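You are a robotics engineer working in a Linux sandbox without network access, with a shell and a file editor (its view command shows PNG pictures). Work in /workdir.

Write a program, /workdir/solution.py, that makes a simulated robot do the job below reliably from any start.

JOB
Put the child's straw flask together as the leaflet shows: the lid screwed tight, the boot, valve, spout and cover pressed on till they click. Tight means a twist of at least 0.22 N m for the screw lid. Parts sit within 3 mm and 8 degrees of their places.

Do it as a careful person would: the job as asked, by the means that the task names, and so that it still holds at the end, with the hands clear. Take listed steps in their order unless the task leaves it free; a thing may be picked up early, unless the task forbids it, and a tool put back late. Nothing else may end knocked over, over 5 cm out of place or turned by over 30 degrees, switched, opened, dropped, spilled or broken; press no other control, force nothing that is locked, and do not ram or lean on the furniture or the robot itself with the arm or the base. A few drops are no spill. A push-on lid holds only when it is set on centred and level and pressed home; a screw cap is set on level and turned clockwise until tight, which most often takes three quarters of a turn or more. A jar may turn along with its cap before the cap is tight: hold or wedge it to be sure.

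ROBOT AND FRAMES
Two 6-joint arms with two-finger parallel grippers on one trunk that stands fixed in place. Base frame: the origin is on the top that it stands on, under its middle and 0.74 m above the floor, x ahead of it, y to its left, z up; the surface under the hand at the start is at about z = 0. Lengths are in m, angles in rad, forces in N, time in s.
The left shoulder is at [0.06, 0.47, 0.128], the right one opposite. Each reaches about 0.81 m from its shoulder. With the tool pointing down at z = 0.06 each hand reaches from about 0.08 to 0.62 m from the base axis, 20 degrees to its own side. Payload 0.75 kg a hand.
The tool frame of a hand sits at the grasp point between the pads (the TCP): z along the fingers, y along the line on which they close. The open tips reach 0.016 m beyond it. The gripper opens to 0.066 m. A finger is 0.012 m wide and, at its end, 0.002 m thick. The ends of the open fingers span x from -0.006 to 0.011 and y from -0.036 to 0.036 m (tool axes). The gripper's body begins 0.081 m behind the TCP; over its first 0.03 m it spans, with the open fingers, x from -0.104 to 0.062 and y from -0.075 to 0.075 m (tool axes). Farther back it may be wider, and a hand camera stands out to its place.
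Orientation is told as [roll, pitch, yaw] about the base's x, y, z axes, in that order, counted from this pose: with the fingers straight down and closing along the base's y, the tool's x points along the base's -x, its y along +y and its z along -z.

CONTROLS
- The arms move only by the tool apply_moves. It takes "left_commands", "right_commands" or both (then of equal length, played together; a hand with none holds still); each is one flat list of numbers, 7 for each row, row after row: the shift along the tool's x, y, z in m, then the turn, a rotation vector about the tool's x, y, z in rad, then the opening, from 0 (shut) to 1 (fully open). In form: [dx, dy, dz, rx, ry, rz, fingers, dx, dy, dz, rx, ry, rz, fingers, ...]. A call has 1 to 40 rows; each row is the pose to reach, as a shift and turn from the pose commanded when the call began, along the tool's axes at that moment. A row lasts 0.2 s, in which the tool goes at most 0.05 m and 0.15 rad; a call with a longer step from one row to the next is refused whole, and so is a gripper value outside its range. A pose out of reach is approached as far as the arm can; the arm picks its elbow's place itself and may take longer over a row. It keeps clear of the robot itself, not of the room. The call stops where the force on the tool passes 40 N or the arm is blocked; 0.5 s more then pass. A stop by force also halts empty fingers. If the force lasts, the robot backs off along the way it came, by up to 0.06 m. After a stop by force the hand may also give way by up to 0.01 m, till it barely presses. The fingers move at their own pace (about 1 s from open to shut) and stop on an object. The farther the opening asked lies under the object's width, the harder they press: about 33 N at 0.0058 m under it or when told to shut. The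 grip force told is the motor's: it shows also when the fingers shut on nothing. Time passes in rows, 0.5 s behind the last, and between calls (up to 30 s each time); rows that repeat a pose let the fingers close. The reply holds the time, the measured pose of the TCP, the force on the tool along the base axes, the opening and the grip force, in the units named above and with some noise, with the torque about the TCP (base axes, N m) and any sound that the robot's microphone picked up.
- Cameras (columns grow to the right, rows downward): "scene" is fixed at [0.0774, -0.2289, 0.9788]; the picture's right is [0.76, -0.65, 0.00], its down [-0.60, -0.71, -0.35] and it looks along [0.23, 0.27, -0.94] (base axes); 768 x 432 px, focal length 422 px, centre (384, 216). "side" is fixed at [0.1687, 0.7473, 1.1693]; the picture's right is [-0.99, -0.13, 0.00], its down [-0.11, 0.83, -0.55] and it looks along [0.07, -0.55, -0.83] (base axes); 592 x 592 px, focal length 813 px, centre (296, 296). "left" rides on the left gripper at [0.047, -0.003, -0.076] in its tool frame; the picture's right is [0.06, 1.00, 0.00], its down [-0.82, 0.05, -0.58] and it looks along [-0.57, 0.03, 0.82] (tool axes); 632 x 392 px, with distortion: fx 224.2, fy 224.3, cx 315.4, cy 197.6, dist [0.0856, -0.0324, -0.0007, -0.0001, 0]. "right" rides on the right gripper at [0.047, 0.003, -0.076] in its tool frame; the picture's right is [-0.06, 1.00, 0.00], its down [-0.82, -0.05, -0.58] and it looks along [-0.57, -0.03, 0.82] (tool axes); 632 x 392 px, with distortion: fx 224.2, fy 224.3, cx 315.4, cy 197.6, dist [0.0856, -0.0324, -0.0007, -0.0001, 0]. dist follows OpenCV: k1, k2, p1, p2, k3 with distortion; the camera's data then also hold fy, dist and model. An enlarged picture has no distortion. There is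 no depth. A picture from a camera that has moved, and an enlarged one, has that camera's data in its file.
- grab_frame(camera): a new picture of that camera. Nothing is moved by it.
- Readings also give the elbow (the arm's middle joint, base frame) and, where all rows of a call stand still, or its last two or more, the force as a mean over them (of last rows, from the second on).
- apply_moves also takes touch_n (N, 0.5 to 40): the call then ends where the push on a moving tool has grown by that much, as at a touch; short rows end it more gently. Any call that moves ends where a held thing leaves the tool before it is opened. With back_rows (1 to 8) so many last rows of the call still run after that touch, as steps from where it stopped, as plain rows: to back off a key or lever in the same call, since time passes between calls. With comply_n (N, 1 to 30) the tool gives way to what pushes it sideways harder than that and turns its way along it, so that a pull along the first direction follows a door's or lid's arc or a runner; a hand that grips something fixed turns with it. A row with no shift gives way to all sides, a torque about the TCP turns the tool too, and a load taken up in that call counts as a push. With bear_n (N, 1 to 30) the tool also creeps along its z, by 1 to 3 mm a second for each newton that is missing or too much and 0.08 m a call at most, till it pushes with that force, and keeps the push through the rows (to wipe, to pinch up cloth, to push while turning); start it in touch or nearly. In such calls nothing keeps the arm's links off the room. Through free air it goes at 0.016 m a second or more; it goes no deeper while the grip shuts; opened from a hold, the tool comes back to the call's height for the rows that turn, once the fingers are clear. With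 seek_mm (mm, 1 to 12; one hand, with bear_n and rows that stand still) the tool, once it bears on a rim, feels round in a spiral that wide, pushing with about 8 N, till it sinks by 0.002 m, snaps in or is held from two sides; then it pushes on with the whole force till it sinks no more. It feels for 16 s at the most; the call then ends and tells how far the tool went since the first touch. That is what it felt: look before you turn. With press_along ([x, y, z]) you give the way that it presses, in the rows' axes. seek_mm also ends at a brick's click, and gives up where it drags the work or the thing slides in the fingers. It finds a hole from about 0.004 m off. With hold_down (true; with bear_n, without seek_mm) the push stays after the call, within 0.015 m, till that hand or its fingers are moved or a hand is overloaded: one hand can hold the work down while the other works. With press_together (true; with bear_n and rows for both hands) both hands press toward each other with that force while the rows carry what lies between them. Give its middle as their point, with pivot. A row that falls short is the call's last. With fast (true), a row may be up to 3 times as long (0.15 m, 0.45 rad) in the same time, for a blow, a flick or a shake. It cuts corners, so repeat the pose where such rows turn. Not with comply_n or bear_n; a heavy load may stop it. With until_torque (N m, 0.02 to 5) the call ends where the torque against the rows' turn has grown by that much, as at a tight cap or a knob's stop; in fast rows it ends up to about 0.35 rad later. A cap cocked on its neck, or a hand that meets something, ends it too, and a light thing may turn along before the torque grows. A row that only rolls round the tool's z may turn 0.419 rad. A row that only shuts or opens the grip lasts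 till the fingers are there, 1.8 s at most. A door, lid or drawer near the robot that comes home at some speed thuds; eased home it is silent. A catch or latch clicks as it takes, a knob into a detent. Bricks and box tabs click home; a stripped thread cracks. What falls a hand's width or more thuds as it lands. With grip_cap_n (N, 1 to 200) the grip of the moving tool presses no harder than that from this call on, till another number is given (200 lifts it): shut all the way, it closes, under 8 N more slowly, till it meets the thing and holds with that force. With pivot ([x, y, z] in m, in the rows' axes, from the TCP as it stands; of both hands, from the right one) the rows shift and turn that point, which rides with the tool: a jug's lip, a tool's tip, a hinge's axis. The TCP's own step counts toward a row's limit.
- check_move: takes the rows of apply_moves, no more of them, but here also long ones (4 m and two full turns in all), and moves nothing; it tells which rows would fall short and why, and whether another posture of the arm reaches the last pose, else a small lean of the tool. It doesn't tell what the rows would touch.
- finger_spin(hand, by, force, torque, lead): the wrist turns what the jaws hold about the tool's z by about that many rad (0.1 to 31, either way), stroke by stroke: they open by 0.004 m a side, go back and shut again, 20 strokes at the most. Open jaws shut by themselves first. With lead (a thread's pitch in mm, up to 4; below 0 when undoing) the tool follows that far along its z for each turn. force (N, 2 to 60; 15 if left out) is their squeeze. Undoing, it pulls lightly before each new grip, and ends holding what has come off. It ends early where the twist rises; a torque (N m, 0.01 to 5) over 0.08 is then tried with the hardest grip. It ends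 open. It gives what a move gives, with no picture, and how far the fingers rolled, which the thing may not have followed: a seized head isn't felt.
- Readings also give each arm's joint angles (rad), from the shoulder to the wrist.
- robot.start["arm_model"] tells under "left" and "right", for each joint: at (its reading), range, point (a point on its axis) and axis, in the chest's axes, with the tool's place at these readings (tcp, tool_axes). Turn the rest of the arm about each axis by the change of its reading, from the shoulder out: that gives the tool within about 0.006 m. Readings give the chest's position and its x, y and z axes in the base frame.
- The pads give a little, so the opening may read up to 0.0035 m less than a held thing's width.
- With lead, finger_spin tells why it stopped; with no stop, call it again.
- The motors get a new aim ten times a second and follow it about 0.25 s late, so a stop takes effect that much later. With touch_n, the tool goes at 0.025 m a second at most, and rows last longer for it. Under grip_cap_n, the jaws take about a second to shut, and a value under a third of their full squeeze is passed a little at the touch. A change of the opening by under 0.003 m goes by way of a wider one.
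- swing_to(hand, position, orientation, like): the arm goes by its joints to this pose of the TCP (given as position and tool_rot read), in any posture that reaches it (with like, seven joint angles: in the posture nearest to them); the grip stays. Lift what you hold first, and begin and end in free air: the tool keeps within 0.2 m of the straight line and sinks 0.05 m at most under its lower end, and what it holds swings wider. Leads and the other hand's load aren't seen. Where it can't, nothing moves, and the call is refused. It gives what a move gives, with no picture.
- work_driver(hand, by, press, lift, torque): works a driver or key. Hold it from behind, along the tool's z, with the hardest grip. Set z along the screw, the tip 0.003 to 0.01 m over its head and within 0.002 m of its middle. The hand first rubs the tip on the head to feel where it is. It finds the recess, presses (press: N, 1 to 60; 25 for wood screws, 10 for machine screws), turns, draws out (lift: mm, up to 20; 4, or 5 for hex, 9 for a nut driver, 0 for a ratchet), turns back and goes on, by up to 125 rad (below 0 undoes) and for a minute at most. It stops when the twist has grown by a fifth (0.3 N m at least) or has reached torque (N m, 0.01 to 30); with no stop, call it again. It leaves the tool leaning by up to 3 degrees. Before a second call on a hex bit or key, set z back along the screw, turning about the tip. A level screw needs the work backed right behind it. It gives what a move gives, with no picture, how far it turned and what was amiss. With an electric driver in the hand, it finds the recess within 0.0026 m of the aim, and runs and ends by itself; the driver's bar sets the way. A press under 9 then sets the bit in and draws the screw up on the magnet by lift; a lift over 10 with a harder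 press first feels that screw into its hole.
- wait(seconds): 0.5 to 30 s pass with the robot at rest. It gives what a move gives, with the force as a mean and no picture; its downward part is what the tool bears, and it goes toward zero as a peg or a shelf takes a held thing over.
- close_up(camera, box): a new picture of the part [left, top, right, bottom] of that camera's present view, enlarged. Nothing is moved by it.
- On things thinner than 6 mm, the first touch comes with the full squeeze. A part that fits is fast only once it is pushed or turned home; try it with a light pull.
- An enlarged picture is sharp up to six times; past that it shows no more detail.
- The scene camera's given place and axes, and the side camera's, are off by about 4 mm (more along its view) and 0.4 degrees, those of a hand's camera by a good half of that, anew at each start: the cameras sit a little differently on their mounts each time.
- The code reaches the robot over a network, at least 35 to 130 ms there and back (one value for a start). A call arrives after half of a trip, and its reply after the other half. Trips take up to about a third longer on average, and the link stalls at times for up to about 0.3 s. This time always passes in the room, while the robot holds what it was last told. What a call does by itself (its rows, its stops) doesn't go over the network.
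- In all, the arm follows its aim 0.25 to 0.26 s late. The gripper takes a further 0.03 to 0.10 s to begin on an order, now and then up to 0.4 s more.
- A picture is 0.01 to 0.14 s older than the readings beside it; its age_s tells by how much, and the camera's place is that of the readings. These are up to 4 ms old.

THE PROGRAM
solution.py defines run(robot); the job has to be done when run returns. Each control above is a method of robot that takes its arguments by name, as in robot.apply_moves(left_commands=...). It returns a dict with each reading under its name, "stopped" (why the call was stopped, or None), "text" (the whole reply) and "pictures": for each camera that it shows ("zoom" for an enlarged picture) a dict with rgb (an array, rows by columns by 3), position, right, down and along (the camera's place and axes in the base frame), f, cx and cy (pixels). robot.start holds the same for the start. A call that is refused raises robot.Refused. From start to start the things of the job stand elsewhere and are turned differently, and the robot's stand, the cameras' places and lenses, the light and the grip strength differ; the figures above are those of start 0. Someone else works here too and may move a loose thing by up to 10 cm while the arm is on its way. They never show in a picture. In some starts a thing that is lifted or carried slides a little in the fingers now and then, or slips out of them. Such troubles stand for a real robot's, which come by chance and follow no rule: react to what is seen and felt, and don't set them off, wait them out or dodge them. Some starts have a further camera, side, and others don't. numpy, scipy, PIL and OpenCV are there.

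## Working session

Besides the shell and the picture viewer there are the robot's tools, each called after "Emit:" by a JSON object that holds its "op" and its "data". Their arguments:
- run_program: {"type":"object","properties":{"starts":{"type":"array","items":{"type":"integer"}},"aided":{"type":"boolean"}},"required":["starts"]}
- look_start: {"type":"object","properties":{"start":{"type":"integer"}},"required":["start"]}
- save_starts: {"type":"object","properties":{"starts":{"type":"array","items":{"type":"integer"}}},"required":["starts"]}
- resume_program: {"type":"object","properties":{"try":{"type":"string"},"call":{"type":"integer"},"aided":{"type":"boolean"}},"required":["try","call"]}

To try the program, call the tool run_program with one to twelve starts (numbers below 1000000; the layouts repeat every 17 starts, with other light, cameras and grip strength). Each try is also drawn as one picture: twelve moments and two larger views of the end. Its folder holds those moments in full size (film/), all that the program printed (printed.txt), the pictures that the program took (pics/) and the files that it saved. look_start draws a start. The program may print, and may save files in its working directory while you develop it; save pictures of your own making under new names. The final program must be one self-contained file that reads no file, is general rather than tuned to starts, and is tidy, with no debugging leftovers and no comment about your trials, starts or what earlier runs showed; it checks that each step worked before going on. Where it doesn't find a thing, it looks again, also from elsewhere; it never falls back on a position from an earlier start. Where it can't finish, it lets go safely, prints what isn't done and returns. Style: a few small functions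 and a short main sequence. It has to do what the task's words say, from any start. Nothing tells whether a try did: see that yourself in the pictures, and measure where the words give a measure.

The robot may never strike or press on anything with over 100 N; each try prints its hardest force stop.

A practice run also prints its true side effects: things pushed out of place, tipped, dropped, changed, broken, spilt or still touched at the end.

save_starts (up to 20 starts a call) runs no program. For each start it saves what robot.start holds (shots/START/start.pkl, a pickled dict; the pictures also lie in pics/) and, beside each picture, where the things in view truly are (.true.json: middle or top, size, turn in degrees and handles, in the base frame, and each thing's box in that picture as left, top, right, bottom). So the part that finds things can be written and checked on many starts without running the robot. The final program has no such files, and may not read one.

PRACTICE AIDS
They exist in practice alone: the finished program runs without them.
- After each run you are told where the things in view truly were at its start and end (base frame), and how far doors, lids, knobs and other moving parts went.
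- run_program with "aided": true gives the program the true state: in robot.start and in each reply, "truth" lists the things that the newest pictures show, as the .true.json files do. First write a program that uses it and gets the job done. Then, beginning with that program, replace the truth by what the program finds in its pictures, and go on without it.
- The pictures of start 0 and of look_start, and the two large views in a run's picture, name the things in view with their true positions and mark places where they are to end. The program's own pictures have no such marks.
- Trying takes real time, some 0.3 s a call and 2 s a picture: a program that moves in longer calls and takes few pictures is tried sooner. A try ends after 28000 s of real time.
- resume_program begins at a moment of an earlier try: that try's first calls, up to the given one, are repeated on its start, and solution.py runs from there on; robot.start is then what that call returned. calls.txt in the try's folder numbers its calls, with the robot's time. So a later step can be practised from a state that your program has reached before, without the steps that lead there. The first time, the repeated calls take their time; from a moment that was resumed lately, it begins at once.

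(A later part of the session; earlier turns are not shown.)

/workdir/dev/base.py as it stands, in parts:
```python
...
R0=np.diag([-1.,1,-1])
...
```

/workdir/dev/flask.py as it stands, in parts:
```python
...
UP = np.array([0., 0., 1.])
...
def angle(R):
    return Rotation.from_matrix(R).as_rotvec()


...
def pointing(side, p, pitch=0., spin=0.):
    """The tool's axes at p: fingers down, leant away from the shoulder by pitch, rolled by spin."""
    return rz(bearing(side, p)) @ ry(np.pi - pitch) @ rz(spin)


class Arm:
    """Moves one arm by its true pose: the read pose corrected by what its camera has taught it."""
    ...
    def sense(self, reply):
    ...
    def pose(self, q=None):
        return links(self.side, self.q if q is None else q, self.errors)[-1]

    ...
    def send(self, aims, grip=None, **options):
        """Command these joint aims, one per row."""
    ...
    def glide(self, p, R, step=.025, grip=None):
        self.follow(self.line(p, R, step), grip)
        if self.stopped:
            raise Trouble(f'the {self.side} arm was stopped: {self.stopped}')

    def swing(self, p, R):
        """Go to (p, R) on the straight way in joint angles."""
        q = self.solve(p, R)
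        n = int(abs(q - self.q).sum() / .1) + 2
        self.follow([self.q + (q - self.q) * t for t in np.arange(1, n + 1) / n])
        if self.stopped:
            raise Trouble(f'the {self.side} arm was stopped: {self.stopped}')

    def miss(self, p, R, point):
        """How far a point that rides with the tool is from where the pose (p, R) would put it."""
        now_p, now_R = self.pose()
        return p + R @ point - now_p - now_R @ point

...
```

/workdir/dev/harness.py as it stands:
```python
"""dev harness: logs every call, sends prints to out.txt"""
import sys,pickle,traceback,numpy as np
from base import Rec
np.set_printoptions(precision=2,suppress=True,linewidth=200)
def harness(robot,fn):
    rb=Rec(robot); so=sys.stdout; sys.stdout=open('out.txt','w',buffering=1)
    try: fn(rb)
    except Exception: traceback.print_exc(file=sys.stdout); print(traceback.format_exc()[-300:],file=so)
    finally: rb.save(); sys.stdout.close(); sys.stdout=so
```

```bash
cd /workdir; cat > solution.py <<'E'
import sys; sys.path.insert(0,'/workdir/dev')
from harness import *
from flask import *
from base import jac
np.set_printoptions(precision=1,suppress=True,linewidth=200)
def run(robot): harness(robot,main)
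def main(rb):
    A={h:Arm(rb,h) for h in('left','right')}
    p=np.array([.3,.47,.3]); A['left'].swing(p,pointing('left',p))
    a=A['right']; p=np.array([.22,-.05,.26]); R=pointing('right',p); a.swing(p,R); a.sense(rb.wait(seconds=20)); p0,R0=a.read
    for name,d,n in (('tiny1',.00003,1),('tiny3',.00003,4),('mm1',.001,1),('mm3',.001,4),('rot1',0,1),('rot3',0,4)):
        P=[];F=[];T=[]
        for i in range(16):
            s=(-1)**i; r=rb.apply_moves(right_commands=[0,d*s,0,0,0,.002*s*(d==0),1]*n); a.sense(r); P.append(np.r_[(a.read[0]-p0)@R0,angle(R0.T@a.read[1])]*1e3); F.append(a.force@R0); T.append(r['clock'])
        print(name,np.diff(T).round(2)); print(np.array(P).T); print(np.array(F).T)
    print(r['text'])
E
```

```text
(no output)
```

Emit:
{"op": "run_program", "data": {"starts": [3]}}

```text
start 3: the program ran to its end; ended at 139 s after 100 calls; force stops 0; side effects: none; picture: runs/011_start3/film.png
truly, at the start (base frame, m): rubber flask boot middle [0.267, -0.178, 0.011], turned 148.0 degrees; carrying ring middle [0.329, 0.215, 0.005], turned -4.0 degrees; mouth seal middle [0.419, 0.188, 0.006], turned 116.0 degrees; drinking straw middle [0.386, -0.318, 0.07], turned 65.0 degrees; small steel flask middle [0.298, -0.007, 0.058], turned -156.0 degrees; screw lid middle [0.148, 0.002, 0.019], turned -157.0 degrees; air valve middle [0.212, 0.044, 0.006], turned 156.0 degrees; drinking spout middle [0.308, -0.3, 0.017], turned 49.0 degrees; spout cover middle [0.33, -0.454, 0.023], turned 12.0 degrees; straw flask leaflet middle [0.586, -0.042, 0.133], turned -87.0 degrees; straw holder middle [0.386, -0.318, 0.018], turned -109.0 degrees; round vase middle [0.61, -0.43, 0.095], turned -70.0 degrees
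truly, at the end (base frame, m): rubber flask boot middle [0.267, -0.178, 0.011], turned 148.0 degrees; carrying ring middle [0.329, 0.215, 0.005], turned -4.0 degrees; mouth seal middle [0.419, 0.188, 0.006], turned 116.0 degrees; drinking straw middle [0.386, -0.318, 0.07], turned 65.0 degrees; small steel flask middle [0.298, -0.007, 0.058], turned -156.0 degrees; screw lid middle [0.148, 0.002, 0.019], turned -157.0 degrees; air valve middle [0.212, 0.044, 0.006], turned 156.0 degrees; drinking spout middle [0.308, -0.3, 0.017], turned 49.0 degrees; spout cover middle [0.33, -0.454, 0.023], turned 12.0 degrees; photo frame middle [0.633, 0.411, 0.104], turned -78.0 degrees; straw flask leaflet middle [0.586, -0.042, 0.133], turned -87.0 degrees; straw holder middle [0.386, -0.318, 0.018], turned -109.0 degrees
```

```bash
cd /workdir; cat runs/011_start3/out.txt
```

```text
tiny1 [0.7 0.8 0.8 0.7 0.8 0.8 0.7 0.8 0.8 0.7 0.8 0.7 0.8 0.8 0.7]
[[ 0.  -0.1 -0.1 -0.1 -0.2 -0.1 -0.1 -0.2 -0.2 -0.2 -0.2 -0.3 -0.3 -0.3 -0.3 -0.3]
 [ 0.   0.   0.1  0.1  0.2  0.3  0.3  0.3  0.3  0.4  0.4  0.4  0.4  0.5  0.5  0.5]
 [ 0.   0.1  0.1  0.1  0.2  0.2  0.3  0.3  0.3  0.4  0.4  0.5  0.5  0.5  0.5  0.5]
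 [ 0.   0.   0.   0.   0.   0.   0.   0.   0.   0.   0.   0.   0.   0.   0.   0. ]
 [ 0.   0.   0.   0.   0.   0.   0.   0.   0.   0.   0.   0.   0.   0.   2.   2. ]
 [ 0.   0.   0.   0.   0.   0.  -1.  -1.  -1.  -1.  -1.  -1.  -1.  -1.  -1.  -1. ]]
[[ 2.6  2.6  2.3  2.4  2.5  2.1  2.6  2.   2.7  1.1  1.4  1.5  1.8  1.5  0.8  1.8]
 [-0.  -0.2 -0.4  0.4  0.1 -0.1 -0.4  0.4 -0.3 -0.4 -0.  -0.6  0.4 -0.5 -1.   0.2]
 [ 0.8  0.5  1.1  0.7  0.8  0.   0.2  1.3 -0.3  0.1  1.6  1.2 -0.2 -0.2  0.4  0.4]]
tiny3 [1.4 1.3 1.4 1.3 1.4 1.3 1.4 1.4 1.3 1.4 1.4 1.3 1.4 1.4 1.3]
[[-0.4 -0.4 -0.5 -0.6 -0.7 -0.8 -0.7 -0.8 -0.9 -0.9 -0.9 -0.9 -0.9 -1.  -1.  -1. ]
 [ 0.6  0.6 -0.   0.1  0.2  0.3  0.4  0.4  0.5  0.5  0.4  0.4  0.5  0.6  0.6  0.6]
 [ 0.6  0.7  0.8  0.8  0.8  0.8  0.9  0.9  0.9  1.   1.   1.   1.1  1.1  1.2  1.2]
 [ 0.   0.   3.   3.   3.   3.   3.   3.   3.   3.   3.   3.   3.   3.   5.   5. ]
 [ 2.   2.   1.   1.   1.   1.   1.   1.   1.   1.   1.   1.   1.   1.   1.   2. ]
 [-1.  -1.  -1.  -1.  -1.  -1.  -1.  -1.  -1.  -1.  -1.  -1.  -1.  -1.  -1.  -4. ]]
[[ 0.1  1.4  2.8  2.4  2.1  2.8  1.9  2.3  2.2  2.4  2.2  1.2  2.   1.3  1.4  1. ]
 [ 0.6  0.5 -0.2 -1.3  0.2 -0.5 -0.4 -0.5 -0.3  0.3 -0.3  0.4 -0.2 -0.1  0.1  0.5]
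 [ 1.   1.1  1.3  1.5  0.8  1.2  0.3  0.4  1.3 -0.1  0.2  0.8 -0.3  1.   0.4  0.8]]
mm1 [0.7 0.8 0.9 0.8 0.8 0.7 0.8 0.7 0.8 0.8 0.7 0.8 0.8 0.7 0.8]
[[-1.  -1.  -1.  -1.  -1.  -1.  -1.  -0.7 -0.4 -0.3 -0.3 -0.3 -0.3 -0.3 -0.3 -0.2]
 [ 0.7  0.7  0.7  0.8  0.8  0.8  0.9  1.1  0.9  0.9  0.9  1.   1.   1.   1.   1.1]
 [ 1.2  1.2  1.3  1.4  1.4  1.5  1.5  1.6  2.3  2.5  2.6  2.6  2.6  2.7  2.7  2.8]
 [ 5.   5.   5.   5.   5.   5.   5.   5.   5.   5.   5.   5.   5.   5.   5.   5. ]
 [ 2.   2.   2.   2.   2.   3.   3.   3.   5.   5.   7.   7.   7.   7.   7.   7. ]
 [-2.  -2.  -2.  -2.  -2.  -2.  -2.  -2.  -2.  -2.  -1.9 -1.9 -1.9 -1.9 -1.9 -1.9]]
[[ 3.9 -3.5 -0.  -0.2 -0.6 -0.6 -1.6 -1.1 -3.8 -4.4 -0.9 -0.8 -1.9 -1.5 -1.6 -0.5]
 [-0.2  0.3 -0.6 -0.6  0.1 -0.7 -0.  -1.1 -0.5  0.1 -0.7  0.3 -0.3  0.2 -0.   1.1]
 [ 3.3 -2.5 -0.6 -0.2 -0.8  0.6 -1.3 -0.2 -2.8 -3.6 -1.1  0.1 -1.1 -0.2 -1.5 -2.2]]
mm3 [1.3 1.4 1.4 1.3 1.4 1.3 1.4 1.4 1.3 1.4 1.4 1.3 1.4 1.4 1.3]
[[-0.2 -0.2 -0.1 -0.1 -0.  -0.2 -0.3 -0.5 -0.5 -0.5 -0.5 -0.5 -0.5 -0.5 -0.5 -0.5]
 [ 1.2  1.3  1.3  1.4  1.4  1.4  1.5  1.5  1.5  1.6  1.6  1.6  1.6  1.6  1.6  1.6]
 [ 3.   3.1  3.2  3.3  3.5  3.5  3.4  3.1  3.1  3.   3.   3.1  3.1  3.2  3.2  3.3]
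 [ 5.   5.   5.   5.   5.   5.   5.   5.   5.   5.   5.   5.   5.   5.   5.   5. ]
 [ 7.   7.   7.   7.   7.   8.   7.   7.   7.   7.   7.   7.   7.   7.   7.   7. ]
 [-1.9 -1.9 -1.9 -1.9 -1.9 -1.9 -1.9 -1.9 -1.9 -1.9 -1.9 -1.9 -1.9 -1.9 -1.9 -1.9]]
[[-2.4 -1.7 -1.9 -2.5 -2.4 -3.   3.9  5.5 -1.4  1.8 -1.7 -1.  -1.3 -0.3 -0.9 -0. ]
 [-0.1  0.  -0.8  0.7  0.1 -0.1 -0.  -0.5  0.9 -0.3  0.  -0.7 -0.4  0.2  0.4 -0.3]
 [-1.1 -1.4 -2.  -1.1 -2.6 -1.6  2.9  2.1 -1.7  1.  -1.  -1.  -0.7 -0.5 -0.3 -0.3]]
rot1 [0.7 0.8 0.8 0.8 0.8 0.8 0.7 0.8 0.7 0.8 0.8 0.7 0.8 0.7 0.8]
[[-0.5 -0.5 -0.5 -0.5 -0.5 -0.5 -0.6 -0.6 -0.6 -0.6 -0.5 -0.5 -0.5 -0.5 -0.5 -0.5]
 [ 1.6  1.6  1.5  1.5  1.4  1.4  1.3  1.3  1.3  1.1  1.1  1.1  1.1  1.1  1.1  1.1]
 [ 3.3  3.4  3.3  3.3  3.2  3.1  3.1  3.   3.   2.8  2.8  2.8  2.9  2.9  2.9  2.9]
 [ 5.   5.   5.   5.   5.   5.   5.   5.   5.   5.   5.   5.   5.   5.   5.   5. ]
 [ 7.   7.   7.   7.   7.   7.   7.   7.   5.   5.   5.   5.   5.   7.   7.   7. ]
 [-1.9 -1.9 -1.9 -1.9 -1.9 -1.9 -1.9 -1.9 -2.  -2.  -2.  -2.  -2.  -1.9 -1.9 -1.9]]
[[-0.6 -1.3  1.5  2.6  1.6  1.3  1.6  1.1  1.9  1.2 -1.4 -1.6 -0.5 -0.2  0.7 -0.8]
 [-0.5  0.5  0.3 -0.2  0.2  0.4 -0.4  0.5  0.  -0.6 -0.3 -0.2  0.1 -0.9 -0.1  0.1]
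 [-1.  -1.9  1.6  0.8  0.7  1.   1.7  1.   1.7  0.2 -0.8 -0.5  0.1 -0.4 -0.5 -0.7]]
rot3 [1.3 1.4 1.4 1.3 1.4 1.4 1.3 1.4 1.4 1.3 1.4 1.3 1.4 1.3 1.4]
[[-0.5 -0.5 -0.5 -0.5 -0.5 -0.5 -0.5 -0.5 -0.5 -0.5 -0.5 -0.5 -0.5 -0.8 -0.8 -0.8]
 [ 1.1  1.1  1.1  1.1  1.1  1.1  1.1  1.1  1.   0.9  0.8  0.8  0.8  0.9  0.9  0.9]
 [ 3.   3.   3.   3.   3.   3.1  3.1  3.1  3.1  3.2  3.2  3.2  3.3  3.4  3.3  3.2]
 [ 5.   5.   5.   5.   5.   5.   5.   5.   5.   5.   5.   5.   5.   5.   5.   5. ]
 [ 7.   7.   7.   7.   7.   7.   7.   7.   7.   7.   7.   7.   7.   7.   7.   7. ]
 [-1.9 -1.9 -1.9 -1.9 -1.9 -1.9 -1.9 -1.9 -1.9 -1.9 -1.9  0.1  0.1  0.1  0.1  0.1]]
[[-0.5  0.   0.6 -0.7 -0.7 -0.1 -1.5 -0.6 -0.5  0.1 -0.9 -0.4 -1.3 -1.1  1.  -1.1]
 [ 0.9  0.4 -0.1 -0.1 -0.1  0.4 -0.2  0.   0.5  0.5 -0.7  0.1 -1.  -1.3 -0.3 -0.2]
 [-0.4 -0.2 -0.8 -0.   1.3  0.4 -0.6 -0.7 -0.7 -0.8 -0.6 -0.4 -0.5 -1.1  0.8 -0.7]]
clock: 138.8
left_position: [0.2962, 0.4699, 0.3043]
left_tool_rot: [0.0, -0.012, -0.002]
left_force: [0.6, -0.1, 0.2]
left_mean force: [0.03, 0.25, -0.06]
left_wrist_torque: [-0.01, -0.02, -0.03]
left_opening: 0.0661
left_finger_force: 0.1
left_joint angles: [0.0, -0.382, 0.0, 1.7, 0.0, 1.812, -0.002]
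left_elbow: [0.0031, 0.4702, 0.4291]
right_position: [0.2191, -0.0468, 0.2534]
right_tool_rot: [0.007, 0.016, 1.213]
right_force: [0.6, 1.0, 0.7]
right_mean force: [-0.72, -0.96, -1.1]
right_wrist_torque: [-0.02, 0.01, 0.0]
right_opening: 0.0661
right_finger_force: 0.0
right_joint angles: [1.208, 0.363, 0.0, 0.988, 0.007, 1.808, -0.005]
right_elbow: [0.1179, -0.3181, 0.3868]
right joints allow a turn about the tool's z of: [2.967, -2.967]
chest position: [0.0001, 0.0001, 0.128]
chest axes: [[1.0, 0.0, 0.0], [0.0, 1.0, 0.0], [0.0, 0.0, 1.0]]
```

```bash
cd /workdir; cat > solution.py <<'E'
import sys,os; sys.path.insert(0,'/workdir/dev')
from harness import *
from flask import *
def run(robot): harness(robot,main)
CFG={1:(8,.9,0),2:(8,.9,2),3:(2,.9,0),4:(2,.9,2),5:(8,.55,0),6:(8,.55,2),7:(1,1.1,1),8:(3,.7,1)}
def main(rb):
    G,B,HOLD=CFG[int(os.getcwd().split('start')[-1])]
    class A2(Arm):
        def slack(s,q):
            l,b=Arm.slack(s,q); return l,b/.9*B
        def follow(self, path, grip=None, **options):
            start = last = self.q
            lag, band = self.slack(last)
            lead, aims = self.aim - last - lag, []
            wide=band/B*1.3
            for q in path:
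                lag, band = self.slack(q)
                new=lead + G * (q - last); lead, last = np.clip(new, np.minimum(-band,lead), np.maximum(band,lead)), q
                aims.append(q + lag + lead)
            self.send(aims+aims[-1:]*HOLD, grip, **options)
            self.aim = self.q + lag + np.clip(self.aim - self.q - lag, -wide*1.5, wide*1.5)
    rng=np.random.default_rng(1)
    A={h:A2(rb,h) for h in('left','right')}
    p=np.array([.3,.47,.3]); A['left'].swing(p,pointing('left',p))
    a=A['right']; M=[]
    for k in range(24):
        p=np.array([.22,-.05,.25])+rng.normal(0,.004,3); R=pointing('right',p); m=[]
        for i in range(4): a.glide(p,R,.02); m.append(np.r_[a.miss(p,R,UP*.02)@R,angle(R@a.pose()[1].T)@R])
        for i in range(2): p=p-[0,0,.005]; a.glide(p,R,.005); m.append(np.r_[a.miss(p,R,UP*.02)@R,angle(R@a.pose()[1].T)@R])
        M.append(m)
    M=np.array(M[1:])*1e3; print(G,B,HOLD); print(np.sqrt((M**2).mean(0)).T[:5].round(1).tolist()); print('  share<.5',(np.hypot(M[...,0],M[...,1])<.5).mean(0))
E
```

```text
(no output)
```

Emit:
{"op": "run_program", "data": {"starts": [1,2,3,4,5,6,7,8]}}

```text
start 1: the program ran to its end; ended at 140 s after 145 calls; force stops 0; side effects: none; picture: runs/012_start1/film.png
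truly, at the start (base frame, m): rubber flask boot middle [0.207, 0.075, 0.011], turned 77.0 degrees; carrying ring middle [0.1, 0.248, 0.005], turned 55.0 degrees; mouth seal middle [0.368, 0.238, 0.006], turned -77.0 degrees; drinking straw middle [0.347, -0.321, 0.07], turned 75.0 degrees; small steel flask middle [0.239, 0.392, 0.058], turned -58.0 degrees; screw lid middle [0.272, -0.083, 0.019], turned -91.0 degrees; air valve middle [0.43, -0.363, 0.006], turned -74.0 degrees; drinking spout middle [0.339, -0.027, 0.017], turned -1.0 degrees; spout cover middle [0.197, -0.279, 0.023], turned 47.0 degrees; straw flask leaflet middle [0.536, 0.058, 0.133], turned -91.0 degrees; straw holder middle [0.347, -0.321, 0.018], turned -99.0 degrees; round vase middle [0.61, -0.38, 0.095], turned -70.0 degrees
truly, at the end (base frame, m): rubber flask boot middle [0.207, 0.075, 0.011], turned 77.0 degrees; carrying ring middle [0.1, 0.248, 0.005], turned 55.0 degrees; mouth seal middle [0.368, 0.238, 0.006], turned -77.0 degrees; drinking straw middle [0.347, -0.321, 0.07], turned 75.0 degrees; small steel flask middle [0.239, 0.392, 0.058], turned -58.0 degrees; screw lid middle [0.272, -0.083, 0.019], turned -91.0 degrees; air valve middle [0.43, -0.363, 0.006], turned -74.0 degrees; drinking spout middle [0.339, -0.027, 0.017], turned -1.0 degrees; spout cover middle [0.197, -0.279, 0.023], turned 47.0 degrees; straw flask leaflet middle [0.536, 0.058, 0.133], turned -91.0 degrees; straw holder middle [0.347, -0.321, 0.018], turned -99.0 degrees; photo frame middle [0.633, 0.461, 0.104], turned -78.0 degrees

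start 2: the program ran to its end; ended at 183 s after 145 calls; force stops 0; side effects: none; picture: runs/012_start2/film.png
truly, at the start (base frame, m): rubber flask boot middle [0.209, 0.081, 0.011], turned 7.0 degrees; carrying ring middle [0.229, 0.339, 0.005], turned -152.0 degrees; mouth seal middle [0.126, 0.164, 0.006], turned -39.0 degrees; drinking straw middle [0.249, -0.361, 0.07], turned 52.0 degrees; small steel flask middle [0.097, 0.286, 0.058], turned -39.0 degrees; screw lid middle [0.239, -0.256, 0.019], turned -59.0 degrees; air valve middle [0.194, -0.034, 0.006], turned 175.0 degrees; drinking spout middle [0.228, -0.012, 0.017], turned 175.0 degrees; spout cover middle [0.081, -0.275, 0.023], turned 15.0 degrees; photo frame middle [0.533, 0.461, 0.104], turned -78.0 degrees; straw flask leaflet middle [0.432, 0.091, 0.133], turned -95.0 degrees; straw holder middle [0.249, -0.361, 0.018], turned -122.0 degrees; round vase middle [0.51, -0.38, 0.095], turned -70.0 degrees
truly, at the end (base frame, m): rubber flask boot middle [0.209, 0.081, 0.011], turned 7.0 degrees; carrying ring middle [0.229, 0.339, 0.005], turned -152.0 degrees; mouth seal middle [0.126, 0.164, 0.006], turned -39.0 degrees; drinking straw middle [0.249, -0.361, 0.07], turned 52.0 degrees; small steel flask middle [0.097, 0.286, 0.058], turned -39.0 degrees; screw lid middle [0.239, -0.256, 0.019], turned -59.0 degrees; air valve middle [0.194, -0.034, 0.006], turned 175.0 degrees; drinking spout middle [0.228, -0.012, 0.017], turned 175.0 degrees; spout cover middle [0.081, -0.275, 0.023], turned 15.0 degrees; straw flask leaflet middle [0.432, 0.091, 0.133], turned -95.0 degrees; photo frame middle [0.533, 0.461, 0.104], turned -78.0 degrees; straw holder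 middle [0.249, -0.361, 0.018], turned -122.0 degrees

start 3: the program ran to its end; ended at 128 s after 146 calls; force stops 0; side effects: none; picture: runs/012_start3/film.png
truly, at the start (base frame, m): rubber flask boot middle [0.267, -0.178, 0.011], turned 148.0 degrees; carrying ring middle [0.329, 0.215, 0.005], turned -4.0 degrees; mouth seal middle [0.419, 0.188, 0.006], turned 116.0 degrees; drinking straw middle [0.386, -0.318, 0.07], turned 65.0 degrees; small steel flask middle [0.298, -0.007, 0.058], turned -156.0 degrees; screw lid middle [0.148, 0.002, 0.019], turned -157.0 degrees; air valve middle [0.212, 0.044, 0.006], turned 156.0 degrees; drinking spout middle [0.308, -0.3, 0.017], turned 49.0 degrees; spout cover middle [0.33, -0.454, 0.023], turned 12.0 degrees; straw flask leaflet middle [0.586, -0.042, 0.133], turned -87.0 degrees; straw holder middle [0.386, -0.318, 0.018], turned -109.0 degrees; round vase middle [0.61, -0.43, 0.095], turned -70.0 degrees
truly, at the end (base frame, m): rubber flask boot middle [0.267, -0.178, 0.011], turned 148.0 degrees; carrying ring middle [0.329, 0.215, 0.005], turned -4.0 degrees; mouth seal middle [0.419, 0.188, 0.006], turned 116.0 degrees; drinking straw middle [0.386, -0.318, 0.07], turned 65.0 degrees; small steel flask middle [0.298, -0.007, 0.058], turned -156.0 degrees; screw lid middle [0.148, 0.002, 0.019], turned -157.0 degrees; air valve middle [0.212, 0.044, 0.006], turned 156.0 degrees; drinking spout middle [0.308, -0.3, 0.017], turned 49.0 degrees; spout cover middle [0.33, -0.454, 0.023], turned 12.0 degrees; photo frame middle [0.633, 0.411, 0.104], turned -78.0 degrees; straw flask leaflet middle [0.586, -0.042, 0.133], turned -87.0 degrees; straw holder middle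 [0.386, -0.318, 0.018], turned -109.0 degrees

start 4: the program ran to its end; ended at 181 s after 146 calls; force stops 0; side effects: none; picture: runs/012_start4/film.png
truly, at the start (base frame, m): rubber flask boot middle [0.225, -0.16, 0.011], turned 138.0 degrees; carrying ring middle [0.234, 0.308, 0.005], turned 41.0 degrees; mouth seal middle [0.248, -0.069, 0.006], turned -155.0 degrees; drinking straw middle [0.233, -0.423, 0.07], turned 115.0 degrees; small steel flask middle [0.234, 0.081, 0.058], turned -167.0 degrees; screw lid middle [0.035, -0.2, 0.019], turned -136.0 degrees; air valve middle [0.316, -0.165, 0.006], turned -135.0 degrees; drinking spout middle [0.303, 0.041, 0.017], turned -102.0 degrees; spout cover middle [0.262, -0.271, 0.023], turned -25.0 degrees; straw flask leaflet middle [0.5, -0.041, 0.133], turned -85.0 degrees; straw holder middle [0.232, -0.426, 0.018], turned -59.0 degrees; round vase middle [0.56, -0.48, 0.095], turned -70.0 degrees
truly, at the end (base frame, m): rubber flask boot middle [0.225, -0.16, 0.011], turned 138.0 degrees; carrying ring middle [0.234, 0.308, 0.005], turned 41.0 degrees; mouth seal middle [0.248, -0.069, 0.006], turned -155.0 degrees; drinking straw middle [0.233, -0.423, 0.07], turned 115.0 degrees; small steel flask middle [0.234, 0.081, 0.058], turned -167.0 degrees; screw lid middle [0.035, -0.2, 0.019], turned -136.0 degrees; air valve middle [0.316, -0.165, 0.006], turned -135.0 degrees; drinking spout middle [0.303, 0.041, 0.017], turned -102.0 degrees; spout cover middle [0.262, -0.271, 0.023], turned -25.0 degrees; straw flask leaflet middle [0.5, -0.041, 0.133], turned -85.0 degrees; photo frame middle [0.583, 0.361, 0.104], turned -78.0 degrees; straw holder middle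 [0.232, -0.426, 0.018], turned -59.0 degrees

start 5: the program ran to its end; ended at 124 s after 145 calls; force stops 0; side effects: none; picture: runs/012_start5/film.png
truly, at the start (base frame, m): rubber flask boot middle [0.074, -0.323, 0.011], turned 82.0 degrees; carrying ring middle [0.092, 0.181, 0.005], turned -78.0 degrees; mouth seal middle [0.224, 0.136, 0.006], turned -130.0 degrees; drinking straw middle [0.284, -0.371, 0.07], turned 60.0 degrees; small steel flask middle [0.176, -0.219, 0.058], turned -20.0 degrees; screw lid middle [0.207, -0.088, 0.019], turned -15.0 degrees; air valve middle [0.312, -0.064, 0.006], turned 51.0 degrees; drinking spout middle [0.235, -0.284, 0.017], turned -113.0 degrees; spout cover middle [0.183, 0.009, 0.023], turned -170.0 degrees; photo frame middle [0.533, 0.361, 0.104], turned -78.0 degrees; round vase middle [0.51, -0.48, 0.095], turned -70.0 degrees; straw holder middle [0.284, -0.371, 0.018], turned -114.0 degrees; straw flask leaflet middle [0.469, -0.058, 0.133], turned -88.0 degrees; salt mill middle [0.52, 0.8, 0.09], turned -90.0 degrees
truly, at the end (base frame, m): rubber flask boot middle [0.074, -0.323, 0.011], turned 82.0 degrees; carrying ring middle [0.092, 0.181, 0.005], turned -78.0 degrees; mouth seal middle [0.224, 0.136, 0.006], turned -130.0 degrees; drinking straw middle [0.284, -0.371, 0.07], turned 60.0 degrees; small steel flask middle [0.176, -0.219, 0.058], turned -20.0 degrees; screw lid middle [0.207, -0.088, 0.019], turned -15.0 degrees; air valve middle [0.312, -0.064, 0.006], turned 51.0 degrees; drinking spout middle [0.235, -0.284, 0.017], turned -113.0 degrees; spout cover middle [0.183, 0.009, 0.023], turned -170.0 degrees; straw flask leaflet middle [0.469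, -0.058, 0.133], turned -88.0 degrees; photo frame middle [0.533, 0.361, 0.104], turned -78.0 degrees; straw holder middle [0.284, -0.371, 0.018], turned -114.0 degrees

start 6: the program ran to its end; ended at 181 s after 145 calls; force stops 0; side effects: none; picture: runs/012_start6/film.png
truly, at the start (base frame, m): rubber flask boot middle [0.301, 0.042, 0.011], turned 180.0 degrees; carrying ring middle [0.123, 0.023, 0.005], turned -179.0 degrees; mouth seal middle [0.137, 0.133, 0.006], turned -104.0 degrees; drinking straw middle [0.209, -0.406, 0.07], turned 120.0 degrees; small steel flask middle [0.227, 0.31, 0.058], turned -17.0 degrees; screw lid middle [0.26, -0.307, 0.019], turned -176.0 degrees; air valve middle [0.307, -0.392, 0.006], turned -113.0 degrees; drinking spout middle [0.291, -0.119, 0.017], turned 151.0 degrees; spout cover middle [0.257, -0.215, 0.023], turned -13.0 degrees; straw flask leaflet middle [0.514, 0.001, 0.133], turned -89.0 degrees; straw holder middle [0.209, -0.406, 0.018], turned -54.0 degrees; round vase middle [0.56, -0.43, 0.095], turned -70.0 degrees; photo frame middle [0.583, 0.411, 0.104], turned -78.0 degrees
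truly, at the end (base frame, m): rubber flask boot middle [0.301, 0.042, 0.011], turned 180.0 degrees; carrying ring middle [0.123, 0.023, 0.005], turned -179.0 degrees; mouth seal middle [0.137, 0.133, 0.006], turned -104.0 degrees; drinking straw middle [0.209, -0.406, 0.07], turned 120.0 degrees; small steel flask middle [0.227, 0.31, 0.058], turned -17.0 degrees; screw lid middle [0.26, -0.307, 0.019], turned -176.0 degrees; air valve middle [0.307, -0.392, 0.006], turned -113.0 degrees; drinking spout middle [0.291, -0.119, 0.017], turned 151.0 degrees; spout cover middle [0.257, -0.215, 0.023], turned -13.0 degrees; straw flask leaflet middle [0.514, 0.001, 0.133], turned -89.0 degrees; photo frame middle [0.583, 0.411, 0.104], turned -78.0 degrees; straw holder middle [0.209, -0.406, 0.018], turned -54.0 degrees

start 7: the program ran to its end; ended at 164 s after 145 calls; force stops 0; side effects: none; picture: runs/012_start7/film.png
truly, at the start (base frame, m): rubber flask boot middle [0.416, -0.168, 0.011], turned 33.0 degrees; carrying ring middle [0.256, 0.295, 0.005], turned -106.0 degrees; mouth seal middle [0.373, 0.141, 0.006], turned 86.0 degrees; drinking straw middle [0.37, -0.302, 0.07], turned 67.0 degrees; small steel flask middle [0.218, 0.096, 0.058], turned -160.0 degrees; screw lid middle [0.271, -0.166, 0.019], turned -74.0 degrees; air valve middle [0.346, -0.075, 0.006], turned -7.0 degrees; drinking spout middle [0.317, 0.007, 0.017], turned 98.0 degrees; spout cover middle [0.175, -0.226, 0.023], turned -57.0 degrees; straw holder middle [0.37, -0.302, 0.018], turned -107.0 degrees; straw flask leaflet middle [0.589, -0.083, 0.133], turned -90.0 degrees; round vase middle [0.61, -0.43, 0.095], turned -70.0 degrees;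 photo frame middle [0.633, 0.411, 0.104], turned -78.0 degrees
truly, at the end (base frame, m): rubber flask boot middle [0.416, -0.168, 0.011], turned 33.0 degrees; carrying ring middle [0.256, 0.295, 0.005], turned -106.0 degrees; mouth seal middle [0.373, 0.141, 0.006], turned 86.0 degrees; drinking straw middle [0.37, -0.302, 0.07], turned 67.0 degrees; small steel flask middle [0.218, 0.096, 0.058], turned -160.0 degrees; screw lid middle [0.271, -0.166, 0.019], turned -74.0 degrees; air valve middle [0.346, -0.075, 0.006], turned -7.0 degrees; drinking spout middle [0.317, 0.007, 0.017], turned 98.0 degrees; spout cover middle [0.175, -0.226, 0.023], turned -57.0 degrees; straw holder middle [0.37, -0.302, 0.018], turned -107.0 degrees; photo frame middle [0.633, 0.411, 0.104], turned -78.0 degrees; straw flask leaflet middle [0.589, -0.083, 0.133], turned -90.0 degrees

start 8: the program ran to its end; ended at 150 s after 145 calls; force stops 0; side effects: none; picture: runs/012_start8/film.png
truly, at the start (base frame, m): rubber flask boot middle [0.165, 0.109, 0.011], turned -78.0 degrees; carrying ring middle [0.218, 0.228, 0.005], turned -26.0 degrees; mouth seal middle [0.244, 0.054, 0.006], turned -102.0 degrees; drinking straw middle [0.259, -0.452, 0.07], turned 112.0 degrees; small steel flask middle [0.359, -0.132, 0.058], turned 47.0 degrees; screw lid middle [0.27, -0.179, 0.019], turned -82.0 degrees; air valve middle [0.295, 0.036, 0.006], turned 164.0 degrees; drinking spout middle [0.325, -0.279, 0.017], turned 61.0 degrees; spout cover middle [0.138, -0.187, 0.023], turned 106.0 degrees; straw flask leaflet middle [0.552, -0.003, 0.133], turned -89.0 degrees; straw holder middle [0.259, -0.452, 0.018], turned -62.0 degrees; photo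 frame middle [0.583, 0.361, 0.104], turned -78.0 degrees; round vase middle [0.56, -0.48, 0.095], turned -70.0 degrees
truly, at the end (base frame, m): rubber flask boot middle [0.165, 0.109, 0.011], turned -78.0 degrees; carrying ring middle [0.218, 0.228, 0.005], turned -26.0 degrees; mouth seal middle [0.244, 0.054, 0.006], turned -102.0 degrees; drinking straw middle [0.259, -0.452, 0.07], turned 112.0 degrees; small steel flask middle [0.359, -0.132, 0.058], turned 47.0 degrees; screw lid middle [0.27, -0.179, 0.019], turned -82.0 degrees; air valve middle [0.295, 0.036, 0.006], turned 164.0 degrees; drinking spout middle [0.325, -0.279, 0.017], turned 61.0 degrees; spout cover middle [0.138, -0.187, 0.023], turned 106.0 degrees; photo frame middle [0.583, 0.361, 0.104], turned -78.0 degrees; straw flask leaflet middle [0.552, -0.003, 0.133], turned -89.0 degrees
```

```bash
cd /workdir; cat runs/012_start*/out.txt
```

```text
8 0.9 0
[[0.4, 0.7, 0.7, 0.5, 0.5, 0.5], [0.8, 0.7, 0.6, 0.6, 0.6, 0.6], [2.2, 1.1, 1.6, 1.7, 1.2, 1.3], [2.5, 3.5, 2.7, 2.5, 2.7, 3.0], [3.7, 4.1, 5.4, 3.5, 4.0, 3.2]]
  share<.5 [0.35 0.17 0.22 0.3  0.57 0.26]
8 0.9 2
[[0.7, 0.7, 0.6, 0.6, 0.6, 0.6], [1.2, 0.8, 0.7, 0.7, 0.7, 0.8], [1.9, 1.4, 1.9, 1.7, 2.1, 1.8], [3.3, 3.5, 3.3, 3.1, 2.4, 2.8], [4.5, 4.5, 4.7, 4.7, 4.4, 4.6]]
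  share<.5 [0.09 0.3  0.3  0.22 0.3  0.22]
2 0.9 0
[[0.9, 0.7, 1.0, 0.8, 0.6, 0.5], [0.7, 0.8, 0.6, 0.9, 0.8, 0.6], [2.3, 1.8, 2.0, 2.3, 2.5, 1.8], [3.2, 3.6, 2.7, 3.6, 2.9, 2.9], [4.9, 4.1, 5.4, 5.7, 4.3, 4.2]]
  share<.5 [0.22 0.22 0.17 0.04 0.26 0.35]
2 0.9 2
[[0.5, 0.5, 0.8, 0.7, 0.4, 0.5], [1.3, 0.8, 0.7, 0.6, 0.7, 0.7], [2.3, 1.6, 2.3, 2.2, 2.1, 2.5], [2.5, 2.6, 3.0, 2.2, 2.5, 3.2], [5.1, 4.5, 5.5, 4.5, 4.5, 5.5]]
  share<.5 [0.22 0.26 0.13 0.26 0.35 0.39]
8 0.55 0
[[0.9, 0.8, 0.5, 0.6, 0.7, 0.6], [0.7, 0.6, 0.6, 0.5, 0.5, 0.5], [1.1, 1.2, 1.7, 1.8, 2.2, 2.7], [3.2, 2.6, 2.4, 2.6, 2.5, 2.3], [3.7, 3.6, 5.0, 4.0, 5.7, 4.7]]
  share<.5 [0.17 0.22 0.3  0.43 0.17 0.22]
8 0.55 2
[[0.8, 0.6, 0.7, 0.8, 0.8, 0.7], [0.9, 0.7, 0.7, 0.5, 0.5, 0.6], [1.6, 1.8, 1.3, 1.3, 1.8, 2.2], [2.9, 2.5, 3.6, 2.9, 2.5, 2.4], [5.0, 3.5, 3.6, 3.5, 3.8, 4.2]]
  share<.5 [0.3  0.22 0.09 0.26 0.22 0.26]
1 1.1 1
[[1.4, 0.9, 1.1, 0.8, 0.8, 0.7], [1.0, 0.7, 0.8, 0.6, 0.8, 0.7], [3.8, 2.6, 2.6, 1.9, 2.1, 2.4], [2.6, 2.3, 2.7, 2.4, 2.8, 2.8], [8.8, 5.6, 6.1, 6.5, 4.1, 4.8]]
  share<.5 [0.09 0.22 0.13 0.22 0.26 0.22]
3 0.7 1
[[0.7, 0.6, 0.4, 0.7, 0.6, 0.7], [0.6, 0.6, 0.5, 0.7, 0.4, 0.5], [1.4, 1.4, 1.4, 2.1, 2.5, 2.1], [2.2, 2.8, 2.3, 3.3, 2.2, 2.5], [3.1, 3.3, 3.8, 3.3, 5.5, 4.3]]
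  share<.5 [0.26 0.3  0.35 0.43 0.3  0.26]
```

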